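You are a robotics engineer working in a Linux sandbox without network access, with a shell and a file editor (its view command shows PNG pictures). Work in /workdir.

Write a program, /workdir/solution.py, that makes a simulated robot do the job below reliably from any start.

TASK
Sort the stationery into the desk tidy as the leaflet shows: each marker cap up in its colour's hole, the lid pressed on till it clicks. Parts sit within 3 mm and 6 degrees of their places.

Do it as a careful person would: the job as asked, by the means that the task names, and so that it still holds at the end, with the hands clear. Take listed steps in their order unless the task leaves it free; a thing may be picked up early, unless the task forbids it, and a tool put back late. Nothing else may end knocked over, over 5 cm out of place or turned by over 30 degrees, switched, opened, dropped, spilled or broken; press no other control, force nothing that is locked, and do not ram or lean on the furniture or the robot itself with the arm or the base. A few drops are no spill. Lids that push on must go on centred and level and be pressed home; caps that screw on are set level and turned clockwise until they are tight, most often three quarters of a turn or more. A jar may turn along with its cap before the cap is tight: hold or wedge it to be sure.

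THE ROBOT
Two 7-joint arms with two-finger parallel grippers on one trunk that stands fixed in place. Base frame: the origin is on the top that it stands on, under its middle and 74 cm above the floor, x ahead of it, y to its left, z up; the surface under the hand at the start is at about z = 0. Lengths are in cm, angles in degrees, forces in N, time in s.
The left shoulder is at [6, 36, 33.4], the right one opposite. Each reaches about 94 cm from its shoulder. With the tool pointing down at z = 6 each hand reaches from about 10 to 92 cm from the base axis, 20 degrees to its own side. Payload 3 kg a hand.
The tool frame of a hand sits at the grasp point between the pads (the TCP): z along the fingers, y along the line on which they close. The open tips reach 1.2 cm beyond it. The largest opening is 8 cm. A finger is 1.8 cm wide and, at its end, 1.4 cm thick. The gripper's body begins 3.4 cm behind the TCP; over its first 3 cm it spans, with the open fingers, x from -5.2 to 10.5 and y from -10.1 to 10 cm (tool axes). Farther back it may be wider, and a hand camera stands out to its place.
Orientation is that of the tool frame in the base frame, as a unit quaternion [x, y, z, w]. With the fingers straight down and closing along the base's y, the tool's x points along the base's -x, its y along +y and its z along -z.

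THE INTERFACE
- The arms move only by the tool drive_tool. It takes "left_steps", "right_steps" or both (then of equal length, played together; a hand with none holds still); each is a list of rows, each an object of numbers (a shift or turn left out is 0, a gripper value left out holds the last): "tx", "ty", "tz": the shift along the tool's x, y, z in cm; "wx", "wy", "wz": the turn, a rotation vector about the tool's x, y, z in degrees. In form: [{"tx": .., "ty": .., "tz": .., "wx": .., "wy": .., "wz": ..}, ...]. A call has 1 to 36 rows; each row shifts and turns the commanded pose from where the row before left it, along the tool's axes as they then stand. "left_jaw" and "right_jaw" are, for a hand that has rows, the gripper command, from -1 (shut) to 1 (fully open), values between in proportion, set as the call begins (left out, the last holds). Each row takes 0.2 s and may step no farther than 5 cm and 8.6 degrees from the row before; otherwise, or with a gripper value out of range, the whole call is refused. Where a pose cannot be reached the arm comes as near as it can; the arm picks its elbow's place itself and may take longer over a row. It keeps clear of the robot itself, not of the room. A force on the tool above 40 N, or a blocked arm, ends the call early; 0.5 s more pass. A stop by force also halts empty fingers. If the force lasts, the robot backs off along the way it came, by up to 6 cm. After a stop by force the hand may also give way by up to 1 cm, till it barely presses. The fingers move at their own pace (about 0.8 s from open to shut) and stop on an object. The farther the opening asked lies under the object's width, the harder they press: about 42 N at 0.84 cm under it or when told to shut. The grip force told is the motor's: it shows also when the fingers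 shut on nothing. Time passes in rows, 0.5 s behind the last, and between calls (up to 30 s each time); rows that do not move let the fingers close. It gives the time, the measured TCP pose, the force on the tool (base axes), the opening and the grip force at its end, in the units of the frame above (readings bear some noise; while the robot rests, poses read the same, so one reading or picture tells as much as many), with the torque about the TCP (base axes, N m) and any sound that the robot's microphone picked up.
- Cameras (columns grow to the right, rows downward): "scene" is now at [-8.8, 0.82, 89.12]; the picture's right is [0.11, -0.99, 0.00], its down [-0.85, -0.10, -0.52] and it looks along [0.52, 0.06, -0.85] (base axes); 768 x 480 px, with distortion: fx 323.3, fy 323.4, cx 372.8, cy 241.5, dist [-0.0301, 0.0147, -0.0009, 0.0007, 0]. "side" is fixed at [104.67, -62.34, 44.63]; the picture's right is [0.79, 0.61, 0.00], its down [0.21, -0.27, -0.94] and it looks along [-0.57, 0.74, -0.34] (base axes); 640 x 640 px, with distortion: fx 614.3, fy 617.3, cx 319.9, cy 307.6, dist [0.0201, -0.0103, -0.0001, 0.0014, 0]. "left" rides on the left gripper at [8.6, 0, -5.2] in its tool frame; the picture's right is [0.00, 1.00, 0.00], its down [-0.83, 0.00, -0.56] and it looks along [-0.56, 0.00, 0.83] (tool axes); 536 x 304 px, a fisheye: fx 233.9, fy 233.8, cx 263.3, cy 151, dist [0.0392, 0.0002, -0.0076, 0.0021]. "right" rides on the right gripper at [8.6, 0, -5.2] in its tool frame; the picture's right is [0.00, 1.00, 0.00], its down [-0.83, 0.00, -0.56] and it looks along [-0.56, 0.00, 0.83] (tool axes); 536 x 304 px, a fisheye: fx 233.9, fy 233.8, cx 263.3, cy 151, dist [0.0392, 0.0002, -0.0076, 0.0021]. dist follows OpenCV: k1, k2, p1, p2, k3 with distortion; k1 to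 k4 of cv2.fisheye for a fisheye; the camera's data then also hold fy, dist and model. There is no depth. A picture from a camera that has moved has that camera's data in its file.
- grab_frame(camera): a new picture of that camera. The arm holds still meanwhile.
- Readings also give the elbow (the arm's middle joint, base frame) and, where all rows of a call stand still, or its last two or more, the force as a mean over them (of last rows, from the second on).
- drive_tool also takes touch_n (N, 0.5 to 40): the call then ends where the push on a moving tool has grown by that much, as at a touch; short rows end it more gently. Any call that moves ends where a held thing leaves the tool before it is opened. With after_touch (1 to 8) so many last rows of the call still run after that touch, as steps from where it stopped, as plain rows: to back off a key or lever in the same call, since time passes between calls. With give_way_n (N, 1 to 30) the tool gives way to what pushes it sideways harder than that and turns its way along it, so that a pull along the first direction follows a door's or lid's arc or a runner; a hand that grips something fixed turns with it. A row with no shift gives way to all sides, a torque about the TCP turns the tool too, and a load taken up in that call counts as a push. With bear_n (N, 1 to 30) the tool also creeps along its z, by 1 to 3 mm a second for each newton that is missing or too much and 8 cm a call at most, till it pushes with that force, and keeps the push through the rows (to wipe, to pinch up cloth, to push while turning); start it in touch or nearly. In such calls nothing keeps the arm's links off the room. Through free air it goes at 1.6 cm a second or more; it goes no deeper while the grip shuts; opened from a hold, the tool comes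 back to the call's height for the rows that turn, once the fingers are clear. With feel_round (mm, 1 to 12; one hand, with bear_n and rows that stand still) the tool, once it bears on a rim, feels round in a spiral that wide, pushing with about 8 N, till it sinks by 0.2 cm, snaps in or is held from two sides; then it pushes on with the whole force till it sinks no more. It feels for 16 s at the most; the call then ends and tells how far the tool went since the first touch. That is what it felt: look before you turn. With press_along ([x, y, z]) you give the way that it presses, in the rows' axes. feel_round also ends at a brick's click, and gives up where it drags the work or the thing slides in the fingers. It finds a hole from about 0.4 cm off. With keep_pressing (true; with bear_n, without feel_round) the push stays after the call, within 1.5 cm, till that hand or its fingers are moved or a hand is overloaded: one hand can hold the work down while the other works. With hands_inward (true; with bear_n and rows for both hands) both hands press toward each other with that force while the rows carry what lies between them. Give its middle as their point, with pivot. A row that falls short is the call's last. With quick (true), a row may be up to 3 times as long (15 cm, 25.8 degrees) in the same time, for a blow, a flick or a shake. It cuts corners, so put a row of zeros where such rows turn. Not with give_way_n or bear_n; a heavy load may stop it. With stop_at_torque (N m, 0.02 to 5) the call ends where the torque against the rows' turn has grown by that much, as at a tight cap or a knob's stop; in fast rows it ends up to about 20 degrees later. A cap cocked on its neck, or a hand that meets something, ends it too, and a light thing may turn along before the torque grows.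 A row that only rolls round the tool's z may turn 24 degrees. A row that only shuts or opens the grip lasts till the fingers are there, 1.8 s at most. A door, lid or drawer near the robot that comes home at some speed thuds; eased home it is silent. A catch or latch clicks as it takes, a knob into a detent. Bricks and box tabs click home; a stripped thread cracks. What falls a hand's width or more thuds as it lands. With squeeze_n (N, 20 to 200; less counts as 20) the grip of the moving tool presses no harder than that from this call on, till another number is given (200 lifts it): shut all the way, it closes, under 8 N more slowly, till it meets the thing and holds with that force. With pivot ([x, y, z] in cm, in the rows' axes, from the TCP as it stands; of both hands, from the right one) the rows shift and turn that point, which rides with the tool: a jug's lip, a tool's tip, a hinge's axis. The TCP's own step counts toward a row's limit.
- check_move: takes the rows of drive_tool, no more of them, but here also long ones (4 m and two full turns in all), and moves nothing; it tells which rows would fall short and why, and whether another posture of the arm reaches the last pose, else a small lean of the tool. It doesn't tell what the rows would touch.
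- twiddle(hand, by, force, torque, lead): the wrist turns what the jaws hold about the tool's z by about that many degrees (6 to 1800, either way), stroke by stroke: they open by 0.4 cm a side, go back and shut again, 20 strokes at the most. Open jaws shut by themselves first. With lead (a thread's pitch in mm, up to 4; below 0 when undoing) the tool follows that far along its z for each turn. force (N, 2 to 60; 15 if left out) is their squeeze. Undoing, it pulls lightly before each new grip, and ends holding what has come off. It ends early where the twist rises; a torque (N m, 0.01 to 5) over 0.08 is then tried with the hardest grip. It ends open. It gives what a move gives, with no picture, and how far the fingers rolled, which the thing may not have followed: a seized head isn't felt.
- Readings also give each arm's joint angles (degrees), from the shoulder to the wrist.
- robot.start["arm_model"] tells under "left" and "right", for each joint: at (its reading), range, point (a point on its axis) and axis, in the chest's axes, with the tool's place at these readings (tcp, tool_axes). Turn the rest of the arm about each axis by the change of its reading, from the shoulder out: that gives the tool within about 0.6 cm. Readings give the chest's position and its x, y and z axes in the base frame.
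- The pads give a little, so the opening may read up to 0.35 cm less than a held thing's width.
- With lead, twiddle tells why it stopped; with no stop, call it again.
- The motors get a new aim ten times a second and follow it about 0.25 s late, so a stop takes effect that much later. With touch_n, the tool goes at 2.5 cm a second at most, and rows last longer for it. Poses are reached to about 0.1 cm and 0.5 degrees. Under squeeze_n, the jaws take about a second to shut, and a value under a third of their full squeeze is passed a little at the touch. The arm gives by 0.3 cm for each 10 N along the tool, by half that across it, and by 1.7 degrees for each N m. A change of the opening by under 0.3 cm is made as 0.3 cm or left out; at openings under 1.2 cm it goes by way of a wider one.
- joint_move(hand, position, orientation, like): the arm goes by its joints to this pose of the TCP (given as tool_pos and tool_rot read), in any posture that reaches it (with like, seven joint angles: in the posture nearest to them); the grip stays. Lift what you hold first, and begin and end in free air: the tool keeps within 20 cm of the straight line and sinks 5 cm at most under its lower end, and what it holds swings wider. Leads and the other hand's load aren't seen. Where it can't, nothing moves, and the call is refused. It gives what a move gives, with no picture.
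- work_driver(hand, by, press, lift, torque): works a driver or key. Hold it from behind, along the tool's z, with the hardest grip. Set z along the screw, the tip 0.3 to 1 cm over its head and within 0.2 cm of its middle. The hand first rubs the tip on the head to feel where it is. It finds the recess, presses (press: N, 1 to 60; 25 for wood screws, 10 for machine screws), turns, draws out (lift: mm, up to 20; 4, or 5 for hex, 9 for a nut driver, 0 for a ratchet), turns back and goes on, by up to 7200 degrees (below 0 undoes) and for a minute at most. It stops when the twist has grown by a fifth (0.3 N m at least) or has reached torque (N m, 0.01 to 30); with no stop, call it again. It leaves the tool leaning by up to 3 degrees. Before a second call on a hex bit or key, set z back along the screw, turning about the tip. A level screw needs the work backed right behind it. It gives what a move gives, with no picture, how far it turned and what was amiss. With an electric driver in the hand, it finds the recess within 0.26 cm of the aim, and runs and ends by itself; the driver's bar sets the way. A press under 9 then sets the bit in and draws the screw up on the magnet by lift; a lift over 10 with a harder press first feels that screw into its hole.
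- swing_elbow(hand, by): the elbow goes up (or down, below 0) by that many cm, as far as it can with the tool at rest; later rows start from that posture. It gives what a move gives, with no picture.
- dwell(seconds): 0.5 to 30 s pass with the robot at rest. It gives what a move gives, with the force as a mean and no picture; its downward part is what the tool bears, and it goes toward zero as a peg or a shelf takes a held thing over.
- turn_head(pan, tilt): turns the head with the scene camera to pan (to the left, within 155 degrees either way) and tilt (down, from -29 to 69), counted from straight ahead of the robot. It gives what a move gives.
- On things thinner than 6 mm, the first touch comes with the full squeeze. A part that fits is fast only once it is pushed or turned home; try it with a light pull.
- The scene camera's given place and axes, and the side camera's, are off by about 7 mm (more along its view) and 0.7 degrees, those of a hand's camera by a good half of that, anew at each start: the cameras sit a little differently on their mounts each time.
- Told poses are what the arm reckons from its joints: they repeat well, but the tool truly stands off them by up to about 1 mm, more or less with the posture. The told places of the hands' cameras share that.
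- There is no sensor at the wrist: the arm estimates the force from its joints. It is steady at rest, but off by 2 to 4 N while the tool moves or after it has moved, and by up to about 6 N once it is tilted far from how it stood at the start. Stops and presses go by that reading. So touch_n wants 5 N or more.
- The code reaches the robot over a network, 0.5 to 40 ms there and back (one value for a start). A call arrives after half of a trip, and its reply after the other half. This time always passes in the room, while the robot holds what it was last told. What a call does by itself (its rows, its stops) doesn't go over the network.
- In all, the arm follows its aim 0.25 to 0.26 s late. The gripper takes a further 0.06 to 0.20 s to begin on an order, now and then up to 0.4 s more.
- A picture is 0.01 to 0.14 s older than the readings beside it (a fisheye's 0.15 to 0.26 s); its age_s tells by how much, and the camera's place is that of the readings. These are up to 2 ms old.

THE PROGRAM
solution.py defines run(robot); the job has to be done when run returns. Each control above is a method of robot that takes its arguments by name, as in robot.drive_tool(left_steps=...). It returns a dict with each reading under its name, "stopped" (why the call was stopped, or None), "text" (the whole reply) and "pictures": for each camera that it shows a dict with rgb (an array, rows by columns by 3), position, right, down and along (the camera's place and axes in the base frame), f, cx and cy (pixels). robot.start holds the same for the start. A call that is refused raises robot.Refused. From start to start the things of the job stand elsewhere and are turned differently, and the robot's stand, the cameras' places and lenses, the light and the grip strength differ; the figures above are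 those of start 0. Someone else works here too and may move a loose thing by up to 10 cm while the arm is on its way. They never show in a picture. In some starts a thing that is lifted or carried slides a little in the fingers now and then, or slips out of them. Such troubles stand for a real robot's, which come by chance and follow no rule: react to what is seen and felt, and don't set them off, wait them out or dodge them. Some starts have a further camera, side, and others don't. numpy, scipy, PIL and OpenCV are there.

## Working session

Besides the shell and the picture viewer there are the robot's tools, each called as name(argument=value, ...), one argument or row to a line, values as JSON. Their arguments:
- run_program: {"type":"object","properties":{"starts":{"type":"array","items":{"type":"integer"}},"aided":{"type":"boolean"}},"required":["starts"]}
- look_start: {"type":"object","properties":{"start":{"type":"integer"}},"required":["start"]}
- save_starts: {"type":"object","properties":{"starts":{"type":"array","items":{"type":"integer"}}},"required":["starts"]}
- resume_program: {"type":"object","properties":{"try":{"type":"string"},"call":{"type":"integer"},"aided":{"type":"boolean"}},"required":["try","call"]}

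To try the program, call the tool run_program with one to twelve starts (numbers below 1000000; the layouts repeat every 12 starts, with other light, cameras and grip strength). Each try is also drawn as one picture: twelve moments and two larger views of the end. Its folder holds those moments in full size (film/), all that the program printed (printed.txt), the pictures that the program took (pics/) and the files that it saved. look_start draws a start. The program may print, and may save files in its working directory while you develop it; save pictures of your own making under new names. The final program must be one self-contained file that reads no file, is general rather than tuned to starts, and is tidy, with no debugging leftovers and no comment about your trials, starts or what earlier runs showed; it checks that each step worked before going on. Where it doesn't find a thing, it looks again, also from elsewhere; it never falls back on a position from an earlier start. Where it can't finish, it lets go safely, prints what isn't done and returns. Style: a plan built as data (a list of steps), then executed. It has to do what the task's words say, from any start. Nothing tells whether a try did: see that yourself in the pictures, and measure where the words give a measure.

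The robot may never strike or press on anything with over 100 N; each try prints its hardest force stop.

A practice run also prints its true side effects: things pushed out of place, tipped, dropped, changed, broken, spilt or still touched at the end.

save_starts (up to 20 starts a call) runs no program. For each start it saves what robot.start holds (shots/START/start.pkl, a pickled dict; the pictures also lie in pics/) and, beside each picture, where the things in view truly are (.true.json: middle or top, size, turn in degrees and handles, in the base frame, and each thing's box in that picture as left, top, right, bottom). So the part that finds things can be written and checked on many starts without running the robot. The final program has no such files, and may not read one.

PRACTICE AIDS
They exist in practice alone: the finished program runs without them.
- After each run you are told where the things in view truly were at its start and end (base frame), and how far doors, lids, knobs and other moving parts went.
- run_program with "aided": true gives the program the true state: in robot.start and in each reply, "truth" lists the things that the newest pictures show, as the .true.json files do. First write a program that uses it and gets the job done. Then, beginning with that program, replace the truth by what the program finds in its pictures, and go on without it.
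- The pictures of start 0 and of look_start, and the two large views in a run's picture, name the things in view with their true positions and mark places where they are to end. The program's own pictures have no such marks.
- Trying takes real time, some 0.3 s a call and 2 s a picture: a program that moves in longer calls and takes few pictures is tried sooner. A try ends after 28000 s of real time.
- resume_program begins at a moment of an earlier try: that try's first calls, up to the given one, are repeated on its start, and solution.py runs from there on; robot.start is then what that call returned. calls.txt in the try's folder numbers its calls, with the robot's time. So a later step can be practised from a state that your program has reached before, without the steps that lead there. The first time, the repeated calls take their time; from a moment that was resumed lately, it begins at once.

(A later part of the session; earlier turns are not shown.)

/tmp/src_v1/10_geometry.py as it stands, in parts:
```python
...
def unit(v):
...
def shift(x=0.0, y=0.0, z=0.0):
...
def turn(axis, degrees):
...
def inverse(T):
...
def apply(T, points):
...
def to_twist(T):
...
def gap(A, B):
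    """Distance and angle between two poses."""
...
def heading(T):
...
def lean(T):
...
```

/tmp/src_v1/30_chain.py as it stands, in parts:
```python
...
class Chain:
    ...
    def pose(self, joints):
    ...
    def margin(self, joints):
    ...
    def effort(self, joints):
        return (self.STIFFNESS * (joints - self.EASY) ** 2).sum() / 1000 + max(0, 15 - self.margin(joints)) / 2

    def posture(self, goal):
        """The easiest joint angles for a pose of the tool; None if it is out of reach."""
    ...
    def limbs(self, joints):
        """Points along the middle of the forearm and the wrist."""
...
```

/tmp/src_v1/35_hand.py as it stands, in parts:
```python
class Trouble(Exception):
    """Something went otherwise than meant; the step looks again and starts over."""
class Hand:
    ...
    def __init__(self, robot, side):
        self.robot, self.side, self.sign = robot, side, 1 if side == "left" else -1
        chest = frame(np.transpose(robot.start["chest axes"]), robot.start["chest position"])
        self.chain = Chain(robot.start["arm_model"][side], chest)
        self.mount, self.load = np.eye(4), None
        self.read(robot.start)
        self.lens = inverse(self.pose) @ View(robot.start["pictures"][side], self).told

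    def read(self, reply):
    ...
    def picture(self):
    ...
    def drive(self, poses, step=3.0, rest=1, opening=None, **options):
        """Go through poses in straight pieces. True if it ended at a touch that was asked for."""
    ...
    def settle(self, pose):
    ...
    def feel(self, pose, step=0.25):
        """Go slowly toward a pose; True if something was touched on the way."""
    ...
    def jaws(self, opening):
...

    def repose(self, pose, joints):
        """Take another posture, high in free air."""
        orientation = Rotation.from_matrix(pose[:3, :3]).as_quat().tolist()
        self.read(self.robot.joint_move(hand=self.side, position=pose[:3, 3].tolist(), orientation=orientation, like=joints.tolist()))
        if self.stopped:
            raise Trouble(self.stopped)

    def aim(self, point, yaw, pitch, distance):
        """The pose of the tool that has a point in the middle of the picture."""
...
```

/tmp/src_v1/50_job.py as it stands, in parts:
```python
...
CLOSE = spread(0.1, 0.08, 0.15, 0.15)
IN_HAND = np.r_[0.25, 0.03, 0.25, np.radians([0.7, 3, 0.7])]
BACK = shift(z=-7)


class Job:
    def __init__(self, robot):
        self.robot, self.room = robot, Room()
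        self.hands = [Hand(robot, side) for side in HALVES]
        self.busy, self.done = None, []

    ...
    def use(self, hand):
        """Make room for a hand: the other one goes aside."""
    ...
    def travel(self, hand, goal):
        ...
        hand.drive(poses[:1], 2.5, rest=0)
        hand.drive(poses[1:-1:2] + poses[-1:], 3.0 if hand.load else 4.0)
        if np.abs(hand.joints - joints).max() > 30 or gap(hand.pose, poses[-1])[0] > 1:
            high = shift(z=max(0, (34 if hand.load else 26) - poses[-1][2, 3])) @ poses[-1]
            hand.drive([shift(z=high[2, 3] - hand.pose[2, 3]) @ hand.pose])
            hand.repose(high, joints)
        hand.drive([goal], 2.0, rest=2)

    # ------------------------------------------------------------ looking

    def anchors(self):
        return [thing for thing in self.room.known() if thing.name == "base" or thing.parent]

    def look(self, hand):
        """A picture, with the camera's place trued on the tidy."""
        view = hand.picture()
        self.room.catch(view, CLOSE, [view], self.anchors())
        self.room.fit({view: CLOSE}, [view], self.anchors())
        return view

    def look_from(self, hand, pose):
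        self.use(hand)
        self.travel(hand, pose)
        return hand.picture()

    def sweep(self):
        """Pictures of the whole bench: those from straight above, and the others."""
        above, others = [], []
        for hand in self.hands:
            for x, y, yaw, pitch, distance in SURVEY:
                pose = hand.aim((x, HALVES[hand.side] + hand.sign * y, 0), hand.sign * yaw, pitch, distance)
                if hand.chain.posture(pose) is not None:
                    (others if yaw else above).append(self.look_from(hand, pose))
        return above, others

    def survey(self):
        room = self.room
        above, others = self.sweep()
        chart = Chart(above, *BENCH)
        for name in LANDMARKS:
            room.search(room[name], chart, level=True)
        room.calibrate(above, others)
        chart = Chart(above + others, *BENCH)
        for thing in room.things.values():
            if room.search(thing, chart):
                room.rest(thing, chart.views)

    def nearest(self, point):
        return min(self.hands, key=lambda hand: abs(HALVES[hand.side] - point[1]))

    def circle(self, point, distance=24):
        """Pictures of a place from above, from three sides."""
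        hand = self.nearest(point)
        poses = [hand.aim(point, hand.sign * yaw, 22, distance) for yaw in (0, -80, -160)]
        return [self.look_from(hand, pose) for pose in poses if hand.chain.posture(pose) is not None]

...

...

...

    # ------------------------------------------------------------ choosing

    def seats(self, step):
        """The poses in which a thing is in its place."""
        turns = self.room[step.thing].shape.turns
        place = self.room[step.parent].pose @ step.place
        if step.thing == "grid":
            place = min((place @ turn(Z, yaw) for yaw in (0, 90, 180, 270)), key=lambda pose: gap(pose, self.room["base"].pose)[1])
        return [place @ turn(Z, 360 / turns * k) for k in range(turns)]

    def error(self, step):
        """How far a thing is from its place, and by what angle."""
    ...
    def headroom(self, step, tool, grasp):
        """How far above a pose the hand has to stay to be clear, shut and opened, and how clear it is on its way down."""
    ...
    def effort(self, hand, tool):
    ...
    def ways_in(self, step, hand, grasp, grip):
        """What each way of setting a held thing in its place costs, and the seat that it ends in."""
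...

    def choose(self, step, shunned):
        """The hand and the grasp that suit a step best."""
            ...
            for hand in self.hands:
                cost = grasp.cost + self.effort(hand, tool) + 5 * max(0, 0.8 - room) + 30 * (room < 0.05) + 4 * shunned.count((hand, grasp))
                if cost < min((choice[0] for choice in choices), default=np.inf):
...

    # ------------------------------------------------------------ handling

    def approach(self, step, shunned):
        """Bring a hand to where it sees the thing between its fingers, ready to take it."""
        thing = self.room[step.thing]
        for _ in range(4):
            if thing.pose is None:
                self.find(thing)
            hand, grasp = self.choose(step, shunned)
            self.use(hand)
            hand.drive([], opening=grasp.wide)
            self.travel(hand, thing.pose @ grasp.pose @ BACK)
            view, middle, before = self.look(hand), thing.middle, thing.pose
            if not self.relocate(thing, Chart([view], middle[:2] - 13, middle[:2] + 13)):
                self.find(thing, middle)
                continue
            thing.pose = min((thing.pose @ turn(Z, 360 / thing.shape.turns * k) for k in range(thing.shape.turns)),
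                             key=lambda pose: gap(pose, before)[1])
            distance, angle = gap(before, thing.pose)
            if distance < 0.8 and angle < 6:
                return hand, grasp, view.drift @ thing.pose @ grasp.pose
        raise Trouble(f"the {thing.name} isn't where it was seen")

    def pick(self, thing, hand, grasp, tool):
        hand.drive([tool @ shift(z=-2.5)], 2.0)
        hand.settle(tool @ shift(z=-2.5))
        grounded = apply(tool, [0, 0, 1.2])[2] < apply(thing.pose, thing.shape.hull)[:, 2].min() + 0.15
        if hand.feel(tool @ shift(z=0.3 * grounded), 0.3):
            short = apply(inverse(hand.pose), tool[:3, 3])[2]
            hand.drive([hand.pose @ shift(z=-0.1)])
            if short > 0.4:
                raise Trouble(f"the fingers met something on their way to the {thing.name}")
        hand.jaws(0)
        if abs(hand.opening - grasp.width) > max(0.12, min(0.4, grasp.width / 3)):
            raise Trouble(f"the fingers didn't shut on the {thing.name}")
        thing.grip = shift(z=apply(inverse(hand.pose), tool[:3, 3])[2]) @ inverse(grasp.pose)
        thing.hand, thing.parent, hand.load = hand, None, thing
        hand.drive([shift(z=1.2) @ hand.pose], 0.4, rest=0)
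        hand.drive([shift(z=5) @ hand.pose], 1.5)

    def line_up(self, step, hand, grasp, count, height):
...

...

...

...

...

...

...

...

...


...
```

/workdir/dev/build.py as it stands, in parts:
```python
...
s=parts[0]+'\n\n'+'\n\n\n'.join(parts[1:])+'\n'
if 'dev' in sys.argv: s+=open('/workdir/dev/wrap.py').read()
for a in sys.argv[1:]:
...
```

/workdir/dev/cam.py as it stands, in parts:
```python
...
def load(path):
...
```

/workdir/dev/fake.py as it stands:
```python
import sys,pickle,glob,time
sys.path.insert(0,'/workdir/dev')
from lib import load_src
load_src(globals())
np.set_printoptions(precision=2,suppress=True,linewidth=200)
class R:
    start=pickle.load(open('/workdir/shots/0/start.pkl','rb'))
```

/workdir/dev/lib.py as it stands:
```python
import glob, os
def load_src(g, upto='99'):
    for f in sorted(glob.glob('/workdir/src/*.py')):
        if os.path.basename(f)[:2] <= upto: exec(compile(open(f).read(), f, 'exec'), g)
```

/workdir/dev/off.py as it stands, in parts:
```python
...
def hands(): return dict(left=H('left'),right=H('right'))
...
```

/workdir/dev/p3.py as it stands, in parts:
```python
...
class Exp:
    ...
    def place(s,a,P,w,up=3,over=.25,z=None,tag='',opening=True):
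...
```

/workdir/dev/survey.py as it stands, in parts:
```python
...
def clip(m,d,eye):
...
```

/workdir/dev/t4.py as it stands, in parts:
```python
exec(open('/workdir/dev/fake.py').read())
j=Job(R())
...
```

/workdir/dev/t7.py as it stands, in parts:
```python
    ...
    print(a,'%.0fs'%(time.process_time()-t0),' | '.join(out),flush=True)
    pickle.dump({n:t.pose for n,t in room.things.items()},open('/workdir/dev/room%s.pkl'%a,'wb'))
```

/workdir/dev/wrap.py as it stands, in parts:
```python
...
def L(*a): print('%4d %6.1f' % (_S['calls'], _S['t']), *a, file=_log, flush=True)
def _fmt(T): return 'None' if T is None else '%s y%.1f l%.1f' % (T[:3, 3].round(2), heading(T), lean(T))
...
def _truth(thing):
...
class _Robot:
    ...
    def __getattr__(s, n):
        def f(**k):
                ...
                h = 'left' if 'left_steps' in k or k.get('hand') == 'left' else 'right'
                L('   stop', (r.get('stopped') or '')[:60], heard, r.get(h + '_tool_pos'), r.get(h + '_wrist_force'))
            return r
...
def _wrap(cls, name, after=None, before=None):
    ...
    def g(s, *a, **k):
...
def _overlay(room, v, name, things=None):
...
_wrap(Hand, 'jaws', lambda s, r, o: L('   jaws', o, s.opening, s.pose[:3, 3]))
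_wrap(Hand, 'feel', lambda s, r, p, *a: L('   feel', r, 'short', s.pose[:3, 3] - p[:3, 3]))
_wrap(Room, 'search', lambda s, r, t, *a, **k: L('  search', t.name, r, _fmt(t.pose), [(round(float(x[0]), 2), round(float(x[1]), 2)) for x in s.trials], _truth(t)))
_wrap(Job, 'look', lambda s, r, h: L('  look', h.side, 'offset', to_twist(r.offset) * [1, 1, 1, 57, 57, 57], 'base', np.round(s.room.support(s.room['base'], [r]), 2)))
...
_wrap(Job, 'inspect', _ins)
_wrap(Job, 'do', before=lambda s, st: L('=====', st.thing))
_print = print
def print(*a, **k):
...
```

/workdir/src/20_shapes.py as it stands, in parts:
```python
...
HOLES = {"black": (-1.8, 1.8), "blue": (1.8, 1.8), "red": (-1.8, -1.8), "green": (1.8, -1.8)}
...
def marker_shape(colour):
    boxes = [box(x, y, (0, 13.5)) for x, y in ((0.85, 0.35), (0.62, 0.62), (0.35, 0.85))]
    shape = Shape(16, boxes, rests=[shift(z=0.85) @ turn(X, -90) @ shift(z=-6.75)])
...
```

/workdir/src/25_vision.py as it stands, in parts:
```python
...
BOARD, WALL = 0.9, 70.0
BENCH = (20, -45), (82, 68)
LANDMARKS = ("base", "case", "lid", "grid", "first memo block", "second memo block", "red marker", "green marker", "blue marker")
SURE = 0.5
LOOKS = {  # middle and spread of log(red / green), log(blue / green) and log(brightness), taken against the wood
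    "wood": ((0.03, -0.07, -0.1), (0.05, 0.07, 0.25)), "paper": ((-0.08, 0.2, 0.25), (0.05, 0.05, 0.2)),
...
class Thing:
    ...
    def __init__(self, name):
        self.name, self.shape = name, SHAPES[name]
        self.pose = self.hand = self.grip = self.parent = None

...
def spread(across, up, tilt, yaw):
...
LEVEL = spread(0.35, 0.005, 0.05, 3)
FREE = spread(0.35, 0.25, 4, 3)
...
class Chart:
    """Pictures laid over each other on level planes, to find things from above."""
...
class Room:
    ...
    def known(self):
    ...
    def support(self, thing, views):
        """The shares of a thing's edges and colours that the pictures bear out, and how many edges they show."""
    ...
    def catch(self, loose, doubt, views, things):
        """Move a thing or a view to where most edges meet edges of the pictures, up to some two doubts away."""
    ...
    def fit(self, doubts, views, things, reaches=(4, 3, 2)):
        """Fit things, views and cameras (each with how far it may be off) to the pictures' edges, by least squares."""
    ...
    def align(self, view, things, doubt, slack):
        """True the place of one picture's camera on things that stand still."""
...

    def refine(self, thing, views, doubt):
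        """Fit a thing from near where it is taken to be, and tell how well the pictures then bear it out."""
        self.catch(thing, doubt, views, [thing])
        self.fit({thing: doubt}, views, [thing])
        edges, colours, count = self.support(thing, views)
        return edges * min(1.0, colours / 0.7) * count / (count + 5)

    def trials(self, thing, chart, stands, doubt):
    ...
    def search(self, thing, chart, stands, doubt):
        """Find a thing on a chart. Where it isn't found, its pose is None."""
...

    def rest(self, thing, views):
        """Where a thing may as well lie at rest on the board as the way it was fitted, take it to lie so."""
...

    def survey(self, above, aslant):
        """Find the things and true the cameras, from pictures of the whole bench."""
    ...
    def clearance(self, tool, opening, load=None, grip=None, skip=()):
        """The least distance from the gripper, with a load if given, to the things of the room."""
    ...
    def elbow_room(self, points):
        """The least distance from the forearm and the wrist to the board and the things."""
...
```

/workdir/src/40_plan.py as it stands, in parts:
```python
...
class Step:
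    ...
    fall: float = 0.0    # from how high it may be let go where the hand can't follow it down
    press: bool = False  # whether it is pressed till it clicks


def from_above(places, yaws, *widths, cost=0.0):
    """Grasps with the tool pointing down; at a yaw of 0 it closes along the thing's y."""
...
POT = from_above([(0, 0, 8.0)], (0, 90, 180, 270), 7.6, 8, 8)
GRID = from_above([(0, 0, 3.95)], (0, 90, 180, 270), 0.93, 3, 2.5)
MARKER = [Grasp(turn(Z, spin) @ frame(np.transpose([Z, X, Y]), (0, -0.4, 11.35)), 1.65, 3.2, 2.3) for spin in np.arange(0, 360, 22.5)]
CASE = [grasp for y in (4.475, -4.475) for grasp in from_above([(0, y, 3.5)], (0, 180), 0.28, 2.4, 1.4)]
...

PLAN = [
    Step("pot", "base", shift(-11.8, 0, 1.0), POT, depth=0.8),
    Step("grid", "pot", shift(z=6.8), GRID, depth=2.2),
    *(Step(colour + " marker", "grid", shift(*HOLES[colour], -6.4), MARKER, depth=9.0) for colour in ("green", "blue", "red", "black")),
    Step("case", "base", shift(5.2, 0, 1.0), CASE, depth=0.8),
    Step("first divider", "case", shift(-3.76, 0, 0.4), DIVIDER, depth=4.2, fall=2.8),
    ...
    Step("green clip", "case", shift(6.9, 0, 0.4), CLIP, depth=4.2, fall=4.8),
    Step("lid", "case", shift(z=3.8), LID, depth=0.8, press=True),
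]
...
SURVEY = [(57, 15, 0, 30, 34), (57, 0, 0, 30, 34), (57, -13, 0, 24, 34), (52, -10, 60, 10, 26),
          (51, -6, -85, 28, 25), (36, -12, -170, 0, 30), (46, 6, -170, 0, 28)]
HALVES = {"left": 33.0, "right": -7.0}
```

```bash
cd /workdir && cat > dev/t9.py <<'EOF'
exec(open('/workdir/dev/fake.py').read())
j=Job(R()); print(j.hands[0].chain.low,j.hands[0].chain.high)
for a in sys.argv[1:]:
    for n,P in pickle.load(open('/workdir/dev/room%s.pkl'%a,'rb')).items(): j.room[n].pose=P; j.room[n].parent=None
    print('==',a)
    for st in PLAN:
        t=j.room[st.thing]
        try: hand,g=j.choose(st,[])
        except Trouble as e: print(st.thing,e); continue
        cost,k=min(j.ways_in(st,hand,g,inverse(g.pose))); tool=j.seats(st)[k]@g.pose
        print('%-18s %-5s g%-2d pick %s %.1f room %.1f put %s %.1f h%.1f'%(st.thing,hand.side,st.grasps.index(g),hand.chain.posture(t.pose@g.pose).round().astype(int),j.effort(hand,t.pose@g.pose),j.room.clearance(t.pose@g.pose,g.wide,skip=[t]),hand.chain.posture(tool).round().astype(int),cost,j.headroom(st,tool,g)[0]))
        if 'marker' in st.thing and len(sys.argv)==2:
            for h in j.hands:
                print('     ',h.side,'pick %.1f'%j.effort(h,t.pose@g.pose),[(round(heading(j.seats(st)[k]@g.pose@turn(Y,-90))),round(float(c),1)) for c,k in j.ways_in(st,h,g,inverse(g.pose))])
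        t.pose=j.seats(st)[k]; t.parent=j.room[st.parent]
EOF
python3 dev/t9.py 120
```

```text
[-164.  -99. -164.    6. -164.  -33. -209.] [164.  99. 164. 174. 164. 179. 119.]
== 120
pot                left  g2  pick [ 54  36  13 106 -11  39 -22] 1.8 room 2.6 put [ 33  17  12 136  -8  27 -39] 1.3 h0.0
grid               right g0  pick [  18   23    7  138   -9   19 -137] 1.6 room 2.7 put [ 32  13  12 137  -6  30 -40] 1.2 h0.0
green marker       left  g0  pick [ 28  34   4 123  -6  23  30] 2.5 room 0.8 put [ 10  52  15  93  43 109  33] 3.3 h0.0
      left pick 2.5 [(180, 3.8), (-158, 3.3), (-135, 4.4), (-113, 4.8), (-90, 7.2)]
      right pick 3.1 [(180, 4.1), (-90, 5.4)]
blue marker        right g0  pick [39 46  6 99 -8 35 45] 2.7 room 2.5 put [ 66  51   3  91 -52 117 -27] 6.7 h0.0
      left pick 1.5 [(-68, 13.0)]
      right pick 2.7 [(-68, 6.7)]
red marker         right g0  pick [ 27  33   4 125  -6  22  29] 1.4 room 2.5 put [  4  42  16 112  59  94  28] 4.5 h0.0
      left pick 2.8 [(90, 5.4)]
      right pick 1.4 [(90, 7.2), (112, 4.8), (135, 4.5)]
black marker       left  g0  pick [  26   48    8   95  -10   37 -145] 1.5 room 3.3 put [ 63  62   1  69 -38 132 -26] 5.9 h0.0
      left pick 1.5 [(90, 5.9)]
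      right pick 1.4 [(90, 8.2)]
case               right g3  pick [  57   63    9   62  -10   56 -115] 2.6 room 1.1 put [ 48  37  11 112 -13  33 -22] 1.7 h0.0
first divider      right g1  pick [ 12  13   1 158  -2   9  16] 1.7 room 0.9 put [  47   44   13   98  -14   40 -114] 1.9 h0.0
second divider     right g1  pick [ 16  14   3 156  -4  10  23] 1.7 room 1.2 put [  41   35   13  114  -14   32 -116] 4.1 h2.3
first memo block   left  g1  pick [ 16  32   2 125  -3  23  11] 1.1 room 1.4 put [ 23  16   4 154  -7  10  33] 5.1 h3.2
second memo block  left  g1  pick [  9  31   0 127   0  22  22] 1.1 room 2.4 put [ 22  13   5 155  -6  13  32] 3.3 h1.5
pink clip          right g1  pick [ 17  37   4 116  -6  27 -43] 0.9 room 5.0 put [  50   48   12   93  -14   40 -110] 8.1 h4.1
green clip         left  g2  pick [ -1  32  -3 128   4  20  19] 1.1 room 3.5 put [ 27  21   7 147 -12  12 -45] 9.8 h4.4
lid                left  g0  pick [-16  16  -4 158  11   6 -30] 1.7 room 5.0 put [ 19   9   8 155  -5  16 -58] 1.4 h0.0
```

```bash
cd /workdir && python3 - <<'EOF'
p='src/30_chain.py'; s=open(p).read()
s=s.replace('''        return (self.STIFFNESS * (joints - self.EASY) ** 2).sum() / 1000 + max(0, 15 - self.margin(joints)) / 2
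''','''        """How awkward a posture is: far from the easy one, near a joint's end, or reaching across the trunk."""
        across = max(0, abs(joints[0]) - 42) / 2.5
        return (self.STIFFNESS * (joints - self.EASY) ** 2).sum() / 1000 + max(0, 15 - self.margin(joints)) / 3 + across
''')
open(p,'w').write(s)
p='src/20_shapes.py'; s=open(p).read()
s=s.replace("((0.85, 0.35), (0.62, 0.62), (0.35, 0.85))","((0.81, 0.3), (0.6, 0.6), (0.3, 0.81))")
open(p,'w').write(s)
p='src/40_plan.py'; s=open(p).read()
s=s.replace("1.65, 3.2, 2.3)","1.65, 3.2, 2.2)")
open(p,'w').write(s)
EOF
python3 dev/t9.py 120; python3 dev/t9.py 121 122 127 | awk '{print}' | cut -c1-140
```

```text
[-164.  -99. -164.    6. -164.  -33. -209.] [164.  99. 164. 174. 164. 179. 119.]
== 120
pot                left  g0  pick [  37   41   31  105  -30   43 -191] 3.4 room 2.6 put [ 33  17  12 136  -8  27 -39] 1.3 h0.0
grid               right g0  pick [  18   23    7  138   -9   19 -137] 1.6 room 2.7 put [ 32  13  12 137  -6  30 -40] 1.2 h0.0
green marker       left  g0  pick [ 28  34   4 123  -6  23  30] 2.5 room 0.8 put [ 10  52  15  93  43 109  33] 3.3 h0.0
      left pick 2.5 [(180, 3.8), (-158, 3.3), (-135, 4.4), (-113, 4.8), (-90, 7.2)]
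      right pick 3.1 [(180, 4.1), (-90, 13.5)]
blue marker        left  g0  pick [ 25  32   3 128  -4  20  36] 1.5 room 2.5 put [  7  25  14 146 109  81   7] 8.1 h0.0
      left pick 1.5 [(-90, 8.1), (-68, 12.8)]
      right pick 2.6 [(-90, 14.0), (-68, 16.2)]
red marker         right g0  pick [ 27  33   4 125  -6  22  29] 1.4 room 2.5 put [ 18  62  14  72  30 127  33] 4.3 h0.0
      left pick 2.8 [(180, 4.7), (90, 13.5)]
      right pick 1.4 [(180, 4.3), (90, 7.2), (112, 4.8), (135, 4.4), (157, 4.9)]
black marker       right g0  pick [  25   46    7   99   -9   36 -138] 1.4 room 3.3 put [  7  25  14 146 109  81   7] 8.0 h0.0
      left pick 1.5 [(67, 16.4), (90, 13.9)]
      right pick 1.4 [(67, 13.0), (90, 8.0)]
case               left  g0  pick [ -2  12  -4 162  10   6 -14] 2.8 room 1.7 put [ 18  18   6 147  -7  15 -59] 1.3 h0.0
first divider      right g1  pick [ 12  13   1 158  -2   9  16] 1.7 room 0.9 put [  46   44   13   98  -14   40 -113] 3.5 h0.0
second divider     right g1  pick [ 16  14   3 156  -4  10  23] 1.7 room 1.2 put [  41   35   13  114  -14   32 -116] 4.1 h2.3
first memo block   left  g1  pick [ 16  32   2 125  -3  23  11] 1.1 room 1.4 put [ 23  16   4 154  -7  10  33] 5.1 h3.2
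second memo block  left  g1  pick [  9  31   0 127   0  22  22] 1.1 room 2.4 put [ 22  13   5 155  -6  13  32] 3.3 h1.5
pink clip          left  g0  pick [ 38  59   7  73  -8  48 -65] 1.5 room 5.0 put [ 15  14   3 162 -10   4  28] 9.2 h4.1
green clip         left  g2  pick [ -1  32  -3 128   4  20  19] 1.1 room 3.5 put [ 27  21   7 147 -12  12 -45] 9.8 h4.4
lid                left  g0  pick [-16  16  -4 158  11   6 -30] 1.7 room 5.0 put [ 19   9   8 155  -5  16 -58] 1.4 h0.0
[-164.  -99. -164.    6. -164.  -33. -209.] [164.  99. 164. 174. 164. 179. 119.]
== 121
pot                right g1  pick [ 24  10  10 151  -5  20 -48] 1.3 room 4.4 put [ 30  22  11 129  -8  30 -43] 1.1 h0.0
grid               right g3  pick [ 18  27   6 130  -6  23 -51] 1.0 room 3.5 put [ 31  18  10 129  -6  33  46] 1.4 h0.0
green marker       left  g0  pick [ 26  39   4 113  -5  28  27] 2.4 room 0.9 put [  9  59  16  80  43 114  38] 3.7 h0.0
blue marker        left  g0  pick [ 23  36   3 119  -4  25  33] 1.3 room 2.5 put [  4  29  15 138 106  79  11] 7.7 h0.0
red marker         right g0  pick [ 25  38   4 115  -5  27  26] 1.2 room 2.5 put [  2  48  16 101  57  97  33] 4.5 h0.0
black marker       right g0  pick [  24   53    7   86   -8   42 -142] 1.5 room 3.3 put [  4  29  15 139 106  79  11] 7.7 h0.0
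case               left  g0  pick [ -4  16  -2 154   4  10  -9] 1.4 room 1.7 put [ 16  22   6 139  -7  19 -62] 1.1 h0.0
first divider      right g1  pick [ 11  17   1 149  -1  13  14] 1.4 room 1.2 put [  44   48   12   90  -13   44 -118] 2.8 h0.0
second divider     right g1  pick [ 15  18   2 147  -3  14  20] 1.4 room 1.1 put [  39   39   12  106  -13   36 -121] 3.9 h2.3
first memo block   left  g1  pick [ 14  37   3 114  -3  28  10] 0.9 room 1.3 put [ 20  20   4 146  -6  14  30] 4.8 h3.2
second memo block  left  g0  pick [   4   35    2  119   -3   26 -117] 1.0 room 4.3 put [ 19  17   5 147  -5  16  29] 3.0 h1.5
pink clip          left  g0  pick [ 37  69   5  55  -6  57 -69] 1.8 room 5.0 put [ 16  17   1 154  -3   9  20] 7.7 h4.1
green clip         left  g2  pick [ -2  37  -2 117   2  26  21] 1.0 room 3.5 put [ 25  25   6 139 -10  16 -50] 9.6 h4.4
lid                left  g0  pick [-14  20  -4 150   8  11 -25] 1.4 room 5.0 put [ 18  13   6 147  -4  20 -62] 1.1 h0.0
== 122
pot                left  g3  pick [ 38  27  12 122 -10  32 -25] 1.3 room 4.9 put [ 27  18  10 135  -7  27 -48] 1.1 h0.0
grid               right g0  pick [  21   30    8  125   -9   26 -135] 1.4 room 2.7 put [ 34  23  11 122  -7  36 -40] 1.0 h0.0
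green marker       left  g0  pick [ 22  36   3 119  -4  25  22] 2.3 room 0.8 put [  6  56  14  84  40 116  34] 3.4 h0.0
blue marker        left  g0  pick [ 19  34   2 123  -3  23  28] 1.2 room 0.3 put [ -1  27  13 141  99  82  11] 7.0 h0.0
red marker         right g0  pick [ 28  41   4 109  -5  30  31] 1.3 room 2.6 put [ 5 51 19 98 60 94 36] 4.8 h0.0
black marker       right g0  pick [  28   57    7   77   -8   46 -139] 1.6 room 3.3 put [  8  31  18 135 111  76  11] 8.3 h0.0
case               left  g0  pick [-10  17  -4 152   6  11 -17] 1.4 room 1.7 put [ 11  21   5 142  -6  18 -68] 1.1 h0.0
first divider      left  g0  pick [  42   46   12   94  -13   41 -121] 1.8 room 1.0 put [ 12  15   2 152  -2  13  16] 1.4 h0.0
second divider     right g1  pick [ 16  19   2 147  -3  14  22] 1.4 room 1.1 put [  43   45   12   96  -13   41 -119] 4.3 h2.3
first memo block   left  g0  pick [   9   34    5  122   -6   25 -155] 1.4 room 4.2 put [ 16  19   2 149  -4  12  22] 4.7 h3.2
second memo block  left  g1  pick [  1  39   0 111   0  30 -42] 0.7 room 4.4 put [ 15  15   3 150  -3  15  22] 3.0 h1.5
pink clip          left  g0  pick [ 33  61   6  70  -6  49 -71] 1.4 room 5.0 put [ 10  16   0 156  -1   7  11] 7.7 h4.1
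green clip         left  g2  pick [ -6  38  -2 115   3  27  12] 0.9 room 3.7 put [ 20  23   5 144  -9  14 -56] 9.6 h4.4
lid                left  g0  pick [-19  21  -5 146   9  13 -32] 1.4 room 4.7 put [ 12  11   6 151  -4  18 -68] 1.2 h0.0
== 127
pot                left  g3  pick [ 38  27  12 122 -10  32 -25] 1.3 room 4.9 put [  8   8   5 151  -2  21 -89] 1.1 h0.0
grid               left  g1  pick [ 36  43   8 100  -9  38 -52] 1.1 room 4.9 put [  9   3   3 152   0  25   0] 1.0 h0.0
green marker       left  g0  pick [ 22  36   3 119  -4  25  22] 1.2 room 0.8 put [ 40  33   3 128 -62 101 -16] 4.0 h0.0
blue marker        left  g0  pick [ 19  34   2 123  -3  23  28] 1.2 room 2.8 put [ 23  58   0  77 -17 134 -12] 3.2 h0.0
red marker         left  g0  pick [ 32  44   4 102  -6  34  46] 1.5 room 2.6 put [-21  33   3 128  60  99  17] 4.2 h0.0
black marker       left  g0  pick [  22   51    7   90   -8   40 -152] 1.5 room 3.3 put [-10  51   5  90  31 122  22] 3.8 h0.0
case               left  g0  pick [-10  17  -4 152   6  11 -17] 1.4 room 1.7 put [ 23  24   8 136  -9  21 -64] 1.2 h0.0
first divider      right g1  pick [ 16  19   2 147  -3  14  21] 1.4 room 1.1 put [  40   38   12  108  -13   35 -107] 3.9 h2.3
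second divider     right g1  pick [ 21  21   2 142 -16  20  38] 1.5 room 0.9 put [  36   30   12  123  -13   28 -109] 1.6 h0.0
first memo block   left  g1  pick [  8  41   3 107  -4  32 -79] 0.7 room 4.3 put [ 27  21   5 144  -7  15  27] 4.9 h3.2
second memo block  left  g1  pick [  1  41   0 106  -1  32 -80] 0.7 room 4.4 put [ 26  18   7 144  -7  18  26] 3.1 h1.5
pink clip          right g3  pick [ 20  43   3 105  -4  32  46] 1.3 room 5.0 put [ 44  45  10 100 -12  37 -17] 10.6 h4.4
green clip         left  g1  pick [ -6  38   0 114   1  28 -71] 0.7 room 5.0 put [  30   23   10  142  -15   16 -139] 8.1 h4.1
lid                left  g0  pick [-19  21  -5 146   8  13 -32] 1.4 room 4.7 put [ 24  15   9 145  -7  21 -64] 1.2 h0.0
```

```bash
cd /workdir && python3 - <<'EOF'
p='src/40_plan.py'; s=open(p).read()
s=s.replace('''    press: bool = False  # whether it is pressed till it clicks
''','''    press: bool = False  # whether it is pressed till it clicks
    sight: tuple = (0, 0)  # how far the hand stands back and nods to see the place past what it holds
    recheck: tuple = ()  # earlier things that are looked at again after this step
''')
old=s[s.index("PLAN = ["):s.index("    Step(\"case\"")]
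new='''MARKERS = ("green marker", "blue marker", "red marker", "black marker")

PLAN = [
    Step("pot", "base", shift(-11.8, 0, 1.0), POT, depth=0.8),
    Step("grid", "pot", shift(z=6.8), GRID, depth=2.2),
    *(Step(name, "grid", shift(*HOLES[name.split()[0]], -6.4), MARKER, depth=9.0, sight=(10, 30),
           recheck=MARKERS if name == MARKERS[-1] else ()) for name in MARKERS),
'''
s=s.replace(old,new)
s=s.replace('LID, depth=0.8, press=True)','LID, depth=0.8, press=True, recheck=MARKERS)')
open(p,'w').write(s)

p='src/25_vision.py'; s=open(p).read()
old=s[s.index("    def rest(self"):s.index("    def survey(")]
new='''    def rest(self, thing, views, floor=shift(z=BOARD), rests=None):
        """Where a thing may as well be at rest on a floor as the way it was fitted, take it to be so. Tells the merit."""
        merit, fitted, shape = self.merit(thing, views), thing.pose, thing.shape
        stands = ((inverse(floor) @ fitted @ spin @ inverse(rest), rest) for rest in rests or shape.rests for spin in shape.spins)
        stand, rest = min(stands, key=lambda pair: round(lean(pair[0]), 3))
        if lean(stand) < 14 and abs(stand[2, 3]) < 0.7:
            level = floor @ turn(Z, heading(stand)) @ rest
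            thing.pose = shift(*(apply(fitted, shape.middle) - apply(level, shape.middle))[:2]) @ level
            if self.refine(thing, views, LEVEL) < merit - 0.07:
                thing.pose = fitted
        return self.merit(thing, views)

'''
s=s.replace(old,new)
s=s.replace('''    def refine(self, thing, views, doubt):
        """Fit a thing from near where it is taken to be, and tell how well the pictures then bear it out."""
        self.catch(thing, doubt, views, [thing])
        self.fit({thing: doubt}, views, [thing])
        edges, colours, count = self.support(thing, views)
        return edges * min(1.0, colours / 0.7) * count / (count + 5)
''','''    def merit(self, thing, views):
        """How well the pictures bear out a thing's pose, from 0 to 1."""
        edges, colours, count = self.support(thing, views)
        return edges * min(1.0, colours / 0.6) * count / (count + 3)

    def refine(self, thing, views, doubt):
        """Fit a thing from near where it is taken to be. Tells the merit."""
        self.catch(thing, doubt, views, [thing])
        self.fit({thing: doubt}, views, [thing])
        return self.merit(thing, views)
''')
s=s.replace("SURE = 0.5\n","SURE = 0.6\n")
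open(p,'w').write(s)

p='src/35_hand.py'; s=open(p).read()
s=s.replace("self.mount, self.load = np.eye(4), None","self.mount, self.load, self.grasp = np.eye(4), None, None")
s=s.replace('''    def repose(self''','''    def holds(self):
        """Whether the fingers stand as far apart as the grasp is wide."""
        return abs(self.opening - self.grasp.width) < np.clip(self.grasp.width / 3, 0.12, 0.4)

    def drop(self):
        """Note that the load is no longer held."""
        thing, self.load = self.load, None
        thing.pose, thing.hand = self.pose @ thing.grip, None

    def back_off(self, opening):
        self.jaws(opening)
        self.drive([self.pose @ shift(z=-2.5)], 0.8, rest=0)
        self.drive([self.pose @ shift(z=-4.5)], 2.0, rest=2)

    def repose(self''')
open(p,'w').write(s)

p='src/50_job.py'; s=open(p).read()
head=s[:s.index("    # ------------------------------------------------------------ looking")]
choose=s[s.index("    # ------------------------------------------------------------ choosing"):s.index("    # ------------------------------------------------------------ handling")]
head=head.replace('''IN_HAND = np.r_[0.25, 0.03, 0.25, np.radians([0.7, 3, 0.7])]
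''','''HELD = np.r_[0.12, 0.03, 0.12, np.radians([0.5, 0.7, 0.5])]
SLID = np.r_[0.5, 0.03, 0.5, np.radians([0.7, 7, 0.7])]
''').replace("self.busy, self.done = None, []","self.busy, self.shunned = None, []")
looking='''    # ------------------------------------------------------------ looking

    def tidy(self):
        """The base with all that has been put into it."""
        return [self.room["base"], *self.riders(self.room["base"])]

    def riders(self, thing):
        return [rider for child in self.room.known() if child.parent is thing for rider in [child, *self.riders(child)]]

    def look(self, hand):
        """A picture, with the camera's place trued on the tidy."""
        view = hand.picture()
        self.room.align(view, self.tidy(), CLOSE, CLOSE)
        return view

    def look_from(self, hand, pose):
        self.use(hand)
        self.travel(hand, pose)
        return hand.picture()

    def sweep(self):
        """Pictures of the whole bench: those from straight above, and the others."""
        above, aslant = [], []
        for hand in self.hands:
            for x, y, yaw, pitch, distance in SURVEY:
                pose = hand.aim((x, HALVES[hand.side] + hand.sign * y, 0), hand.sign * yaw, pitch, distance)
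                if hand.chain.posture(pose) is not None and not hand.load:
                    (aslant if yaw else above).append(self.look_from(hand, pose))
        return above, aslant

    def circle(self, point, distance=24):
        """Pictures of a place from above, from three sides."""
        hand = min(self.hands, key=lambda hand: (hand.load is not None, abs(HALVES[hand.side] - point[1])))
        poses = [hand.aim(point, hand.sign * yaw, 22, distance) for yaw in (0, -80, -160)]
        return [self.look_from(hand, pose) for pose in poses if self.effort(hand, pose) < 10]

    def relocate(self, thing, chart, stands, doubt):
        """Search a chart for a thing; what stands in it goes along."""
        before, riders = thing.pose, self.riders(thing)
        poses = [rider.pose for rider in riders]
        for rider in riders:
            rider.pose = None
        found = self.room.search(thing, chart, stands, doubt)
        if found and doubt is FREE:
            self.room.rest(thing, chart.views)
        if not found and riders:
            thing.pose = before
        for rider, pose in zip(riders, poses):
            rider.pose = thing.pose @ inverse(before) @ pose
        return found

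    def find(self, thing, near=None, views=None):
        """Look for a thing: round a place if there is one, else or then all over the bench."""
        stands = [shift(z=z) @ rest for rest in thing.shape.rests for z in (0, BOARD, 2.2)]
        if near is not None:
            chart = Chart(views or self.circle([*near[:2], 2]), near[:2] - 18, near[:2] + 18)
            if self.relocate(thing, chart, stands, FREE):
                return
        if not self.relocate(thing, Chart(sum(self.sweep(), []), *BENCH), stands, FREE):
            raise Trouble(f"the {thing.name} isn't to be seen")

    def review(self, point):
        """Look round a place anew, for the tidy and the loose things there."""
        views = self.circle([*point[:2], 2])
        for thing in self.room.known():
            if not thing.hand and not thing.parent and thing.name not in ("holder", "leaflet"):
                edges, _, count = self.room.support(thing, views)
                if np.linalg.norm(thing.middle[:2] - point[:2]) < 20 and count > 30 and edges < 0.7:
                    self.find(thing, thing.middle, views)

'''
choose=choose.replace("def choose(self, step, shunned):","def choose(self, step):").replace("shunned.count","self.shunned.count")
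choose=choose.replace('''        turns = self.room[step.thing].shape.turns
''','').replace("return [place @ turn(Z, 360 / turns * k) for k in range(turns)]","return [place @ spin for spin in self.room[step.thing].shape.spins]")
choose=choose.replace(" + 30 * (room < 0.05)","").replace("            for hand in self.hands:\n                cost = grasp.cost","            for hand in self.hands if room > 0 else ():\n                cost = grasp.cost")
handling='''    # ------------------------------------------------------------ handling

    def approach(self, step):
        """Bring a hand to where it sees the thing ahead of its fingers; gives the hand and the pose in which it takes it."""
        thing = self.room[step.thing]
        for _ in range(4):
            if thing.pose is None:
                self.find(thing)
            hand, grasp = self.choose(step)
            self.use(hand)
            hand.grasp = grasp
            hand.drive([], opening=grasp.wide)
            self.travel(hand, thing.pose @ grasp.pose @ BACK)
            view, middle, before = self.look(hand), thing.middle, thing.pose
            stand = shift(*-before[:2, 3]) @ before
            if not self.relocate(thing, Chart([view], middle[:2] - 13, middle[:2] + 13), [stand], LEVEL):
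                self.find(thing, middle)
                continue
            thing.pose = min((thing.pose @ spin for spin in thing.shape.spins), key=lambda pose: gap(pose, before)[1])
            distance, angle = gap(before, thing.pose)
            if distance < 0.8 and angle < 6:
                return hand, view.drift @ thing.pose @ grasp.pose
        raise Trouble(f"the {thing.name} isn't where it was seen")

    def pick(self, step, hand, tool):
        thing, grasp = self.room[step.thing], hand.grasp
        hand.drive([tool @ shift(z=-2.5)], 2.0)
        hand.settle(tool @ shift(z=-2.5))
        grounded = apply(tool, [0, 0, 1.2])[2] < apply(thing.pose, thing.shape.hull)[:, 2].min() + 0.15
        if hand.feel(tool @ shift(z=0.3 * grounded), 0.3):
            hand.drive([hand.pose @ shift(z=-0.1)])
        short = apply(inverse(hand.pose), tool[:3, 3])[2]
        if short < 0.5:
            hand.jaws(0)
        if short >= 0.5 or not hand.holds():
            self.shunned.append((hand, grasp))
            hand.back_off(grasp.wide)
            raise Trouble(f"the fingers didn't get hold of the {thing.name}")
        way = 5 * Z
        if self.room[step.parent].pose is not None and self.error(step)[0] < 1.5:
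            way = (step.depth + 1.5) * thing.pose[:3, 2]
        thing.grip, thing.origin = shift(z=short) @ inverse(grasp.pose), thing.pose
        thing.hand, thing.parent, hand.load = hand, None, thing
        hand.drive([shift(*1.2 * unit(way)) @ hand.pose], 0.4, rest=0)
        hand.drive([shift(*way) @ hand.pose], 1.5)

    def line_up(self, step, hand):
        """See how the thing sits in the hand, and that the tidy still stands where it stood; gives the picture."""
        thing, parent, view = hand.load, self.room[step.parent], self.look(hand)
        grip, fits = thing.grip, []
        for doubt, bias in ((HELD, 0.12), (SLID, 0)):
            thing.grip = grip
            fits.append((self.room.refine(thing, [view], doubt) + bias, thing.grip))
        thing.grip = max(fits, key=lambda fit: fit[0])[1]
        edges, _, counts = np.transpose([self.room.support(part, [view]) for part in self.tidy()])
        view.trued = counts.sum() > 25
        if view.trued and np.average(edges, weights=counts) < 0.55:
            raise Trouble("the tidy isn't where it was")
        self.room.fit({parent: spread(0.07, 0.005, 0.05, 0.7)}, [view], [parent], (3, 2))
        return view

    def put(self, step):
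        thing = self.room[step.thing]
        hand, hover, drift = thing.hand, max(step.depth, step.fall) + 1, np.eye(4)
        ways = self.ways_in(step, hand, hand.grasp, thing.grip)
        if not ways:
            self.put_back(hand)
            raise Trouble(f"the {thing.name} can't be set in as it was held")
        seat = self.seats(step)[min(ways)[1]]
        back, nod = step.sight
        self.use(hand)
        self.travel(hand, shift(z=hover + (0 if back else 4)) @ seat @ inverse(thing.grip) @ shift(z=-back) @ turn(Y, -nod))
        for nudge in NUDGES:
            for _ in range(3):
                view = self.line_up(step, hand)
                drift = view.drift if view.trued else drift
                seat = min(self.seats(step), key=lambda other: gap(other, seat)[1])
                tool = seat @ inverse(thing.grip)
                goal = drift @ shift(*nudge) @ tool
                distance, angle = gap(hand.pose, shift(z=hover) @ goal)
                hand.settle(shift(z=hover) @ goal)
                if distance < 0.3 and angle < 1.5:
                    break
            if self.lower(step, hand, goal, min(self.headroom(step, tool, hand.grasp)[0], step.fall)):
                break
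            hand.drive([shift(z=hover) @ goal], 1.5, rest=2)
        else:
            raise Trouble(f"the {thing.name} doesn't go in")
        if step.press:
            self.press(hand)
        hand.drop()
        thing.pose = seat
        hand.back_off(hand.grasp.loose)

    def lower(self, step, hand, tool, height):
        """Lower a thing into its place, or to a height above it; False if it is held up."""
        if height:
            touched = hand.feel(shift(z=height) @ tool, 0.3)
        else:
            touched = step.depth > 2 and hand.feel(shift(z=1) @ tool, 0.4)
            touched = touched or hand.feel(shift(z=-0.25) @ tool, 0.2)
        return not touched or hand.pose[2, 3] - tool[2, 3] < height + 0.3

    def press(self, hand):
        for force in (20, 30):
            hand.drive([], rest=12, bear_n=force)
            if "snap" in hand.text or "click" in hand.text:
                return
        raise Trouble("the lid doesn't click")

    def put_back(self, hand):
        """Set the load down where it was taken from."""
        thing = hand.load
        tool = thing.origin @ inverse(thing.grip)
        self.use(hand)
        self.travel(hand, shift(z=3) @ tool)
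        hand.feel(shift(z=-0.3) @ tool)
        hand.drop()
        hand.back_off(hand.grasp.loose)

    def seated(self, step, views):
        """Whether the pictures show a thing in its place."""
        thing = self.room[step.thing]
        self.room.refine(thing, views, spread(0.2, 0.2, 1.5, 2))
        merit = self.room.rest(thing, views, self.seats(step)[0], [shift()])
        distance, angle = self.error(step)
        return merit > SURE and distance < 0.27 and angle < 4.5

    def inspect(self, step, views):
        """Make sure that a thing is in its place, if need be from more sides; if it isn't, find where it is."""
        thing = self.room[step.thing]
        pose, thing.parent = thing.pose, self.room[step.parent]
        if self.seated(step, views):
            return True
        thing.pose, views = pose, self.circle(apply(pose, thing.shape.hull).max(0) * Z + thing.middle * (X + Y), 18)
        for view in views:
            self.room.align(view, [part for part in self.tidy() if part is not thing], CLOSE, CLOSE)
        if self.seated(step, views):
            return True
        thing.parent = None
        self.find(thing, thing.middle, views)
        return False

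    def recover(self, step):
        """After a trouble: get the hand clear and look round the place anew."""
        hand, thing = self.busy, self.room[step.thing]
        hand.drive([], rest=3)
        if hand.load and not hand.holds():
            hand.drop()
            hand.jaws(hand.grasp.loose)
            hand.drive([shift(z=6) @ hand.pose], 1.5)
            near, thing.pose = thing.middle, None
            self.find(thing, near)
        else:
            hand.drive([shift(z=4) @ hand.pose], 1.5)
            self.review(self.room["base"].middle if thing.hand or thing.pose is None else thing.middle)

    def do(self, step):
        """Carry out one step; True if its thing is in its place after it."""
        thing, troubled = self.room[step.thing], False
        for _ in range(6):
            try:
                if troubled:
                    self.recover(step)
                troubled = False
                if self.room["base"].pose is None:
                    self.find(self.room["base"])
                if not thing.hand and thing.pose is not None and self.error(step)[0] < 0.5 and self.inspect(step, []):
                    return True
                if not thing.hand:
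                    self.pick(step, *self.approach(step))
                self.put(step)
                if self.inspect(step, [self.look(self.busy)]):
                    return True
                print(f"{step.thing}: not in its place")
            except Trouble as trouble:
                print(f"{step.thing}: {trouble}")
                troubled = True
        return False

    def recheck(self, names):
        """Look at things that were done before, and do over what has been upset."""
        steps = [step for step in PLAN if step.thing in names]
        views = self.circle(self.room["grid"].middle + 3 * Z, 18) if steps else []
        for view in views:
            self.room.align(view, self.tidy(), CLOSE, CLOSE)
        return all([self.seated(step, views) or self.do(step) for step in steps])

    def run(self):
        self.room.survey(*self.sweep())
        left = list(PLAN)
        while left and self.do(left[0]) and self.recheck(left[0].recheck):
            left.pop(0)
        for hand in self.hands:
            if hand.load:
                self.put_back(hand)
        self.use(None)
        print("Not done: " + ", ".join(step.thing for step in left) if left else "Everything is in its place.")


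def run(robot):
    Job(robot).run()
'''
head=head.replace("BACK = shift(z=-7)\n","BACK = shift(z=-7)\nNUDGES = [(0, 0), (0, 0), (0.2, 0), (-0.2, 0), (0, 0.2), (0, -0.2)]\n")
open(p,'w').write(head+looking+choose+handling)
p='src/25_vision.py'; s=open(p).read()
s=s.replace("self.pose = self.hand = self.grip = self.parent = None","self.pose = self.hand = self.grip = self.parent = self.origin = None")
open(p,'w').write(s)

p='dev/wrap.py'; s=open(p).read()
a=s.index("_wrap(Room, 'search'"); b=s.index("_wrap(Job, 'do'")
s=s[:a]+'''def _tr(s, r, t, *a): _S['trials'] = [(round(float(x[0]), 2), round(float(x[1]), 2)) for x in r]
_wrap(Room, 'trials', _tr)
_wrap(Room, 'search', lambda s, r, t, *a, **k: L('  search', t.name, r, _fmt(t.pose), _S['trials'], _truth(t)))
_D = [1, 1, 1, 57, 57, 57]
_wrap(Room, 'survey', lambda s, r, a, b: ([L('mount', v.hand.side, to_twist(v.hand.mount) * _D) for v in (a[0], a[-1])], [L('  found', t.name, _fmt(t.pose), '' if t.pose is None else round(s.merit(t, a + b), 2), _truth(t)) for t in s.things.values()]))
_wrap(Job, 'choose', lambda s, r, st, *a: L(' choose', st.thing, r[0].side, st.grasps.index(r[1]), r[0].chain.posture(s.room[st.thing].pose @ r[1].pose).round()))
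_wrap(Job, 'route', lambda s, r, h, g: _S.update(route=r))
_wrap(Job, 'travel', lambda s, r, h, g: L('   travel', h.side, g[:3, 3], 'via %.0f' % _S['route'][0][-1][2, 3], h.joints.round().astype(int), 'dev %d' % np.abs(h.joints - h.chain.posture(g)).max(), 'elbow %.1f' % s.room.elbow_room(h.chain.limbs(h.joints))))
_wrap(Job, 'approach', lambda s, r, st, *a: (L(' approach', _fmt(s.room[st.thing].pose), to_twist(_S['view'].offset) * _D, _truth(s.room[st.thing])), _overlay(s.room, _S['view'], 'pre' + st.thing)))
def _lu(s, r, st, hand):
    t = hand.load; p = s.room[st.parent]
    L('  line_up grip', to_twist(t.grip @ hand.grasp.pose) * _D, np.round(s.room.support(t, [r]), 2), _truth(t), '| parent', np.round(s.room.support(p, [r]), 2), _truth(p), 'off', to_twist(r.offset) * _D); _overlay(s.room, r, 'hover' + st.thing)
_wrap(Job, 'line_up', _lu)
_wrap(Job, 'lower', lambda s, r, st, h, tool, height: L('  lower', r, 'height %.2f' % height, h.pose[:3, 3] - tool[:3, 3]))
def _ins(s, r, st, views):
    t = s.room[st.thing]; L(' seated', st.thing, r, np.round(s.error(st), 2), to_twist(inverse(min(s.seats(st), key=lambda p: gap(p, t.pose)[1])) @ t.pose) * _D, np.round(s.room.support(t, views), 2), _truth(t))
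    if views: _overlay(s.room, views[-1], 'done' + st.thing)
_wrap(Job, 'seated', _ins)
'''+s[b:]
s=s.replace("r.get(h + '_tool_pos'), r.get(h + '_wrist_force'))","r.get(h + '_tool_pos'), r.get(h + '_wrist_force'), r.get(h + '_opening'), r.get(h + '_joint angles') if 'asked' not in (r.get('stopped') or 'asked') else '')").replace("(r.get('stopped') or '')[:60]","'touch' if 'asked' in (r.get('stopped') or '') else (r.get('stopped') or '')[:160]")
s=s.replace("_wrap(Hand, 'feel', lambda s, r, p, *a: L('   feel', r, 'short', s.pose[:3, 3] - p[:3, 3]))\n","")
open(p,'w').write(s)
EOF
sed -i 's/j.choose(st,\[\])/j.choose(st)/' dev/t9.py; python3 dev/build.py dev && python3 dev/t9.py 121 122 | head -5
```

```text
1467 lines
[-164.  -99. -164.    6. -164.  -33. -209.] [164.  99. 164. 174. 164. 179. 119.]
== 121
pot                right g1  pick [ 24  10  10 151  -5  20 -48] 1.3 room 4.4 put [ 30  22  11 129  -8  30 -43] 1.1 h0.0
grid               right g3  pick [ 18  27   6 130  -6  23 -51] 1.0 room 3.5 put [ 31  18  10 129  -6  33  46] 1.4 h0.0
green marker       left  g0  pick [ 26  39   4 113  -5  28  27] 2.4 room 0.9 put [  9  59  16  80  43 114  38] 3.7 h0.0
```

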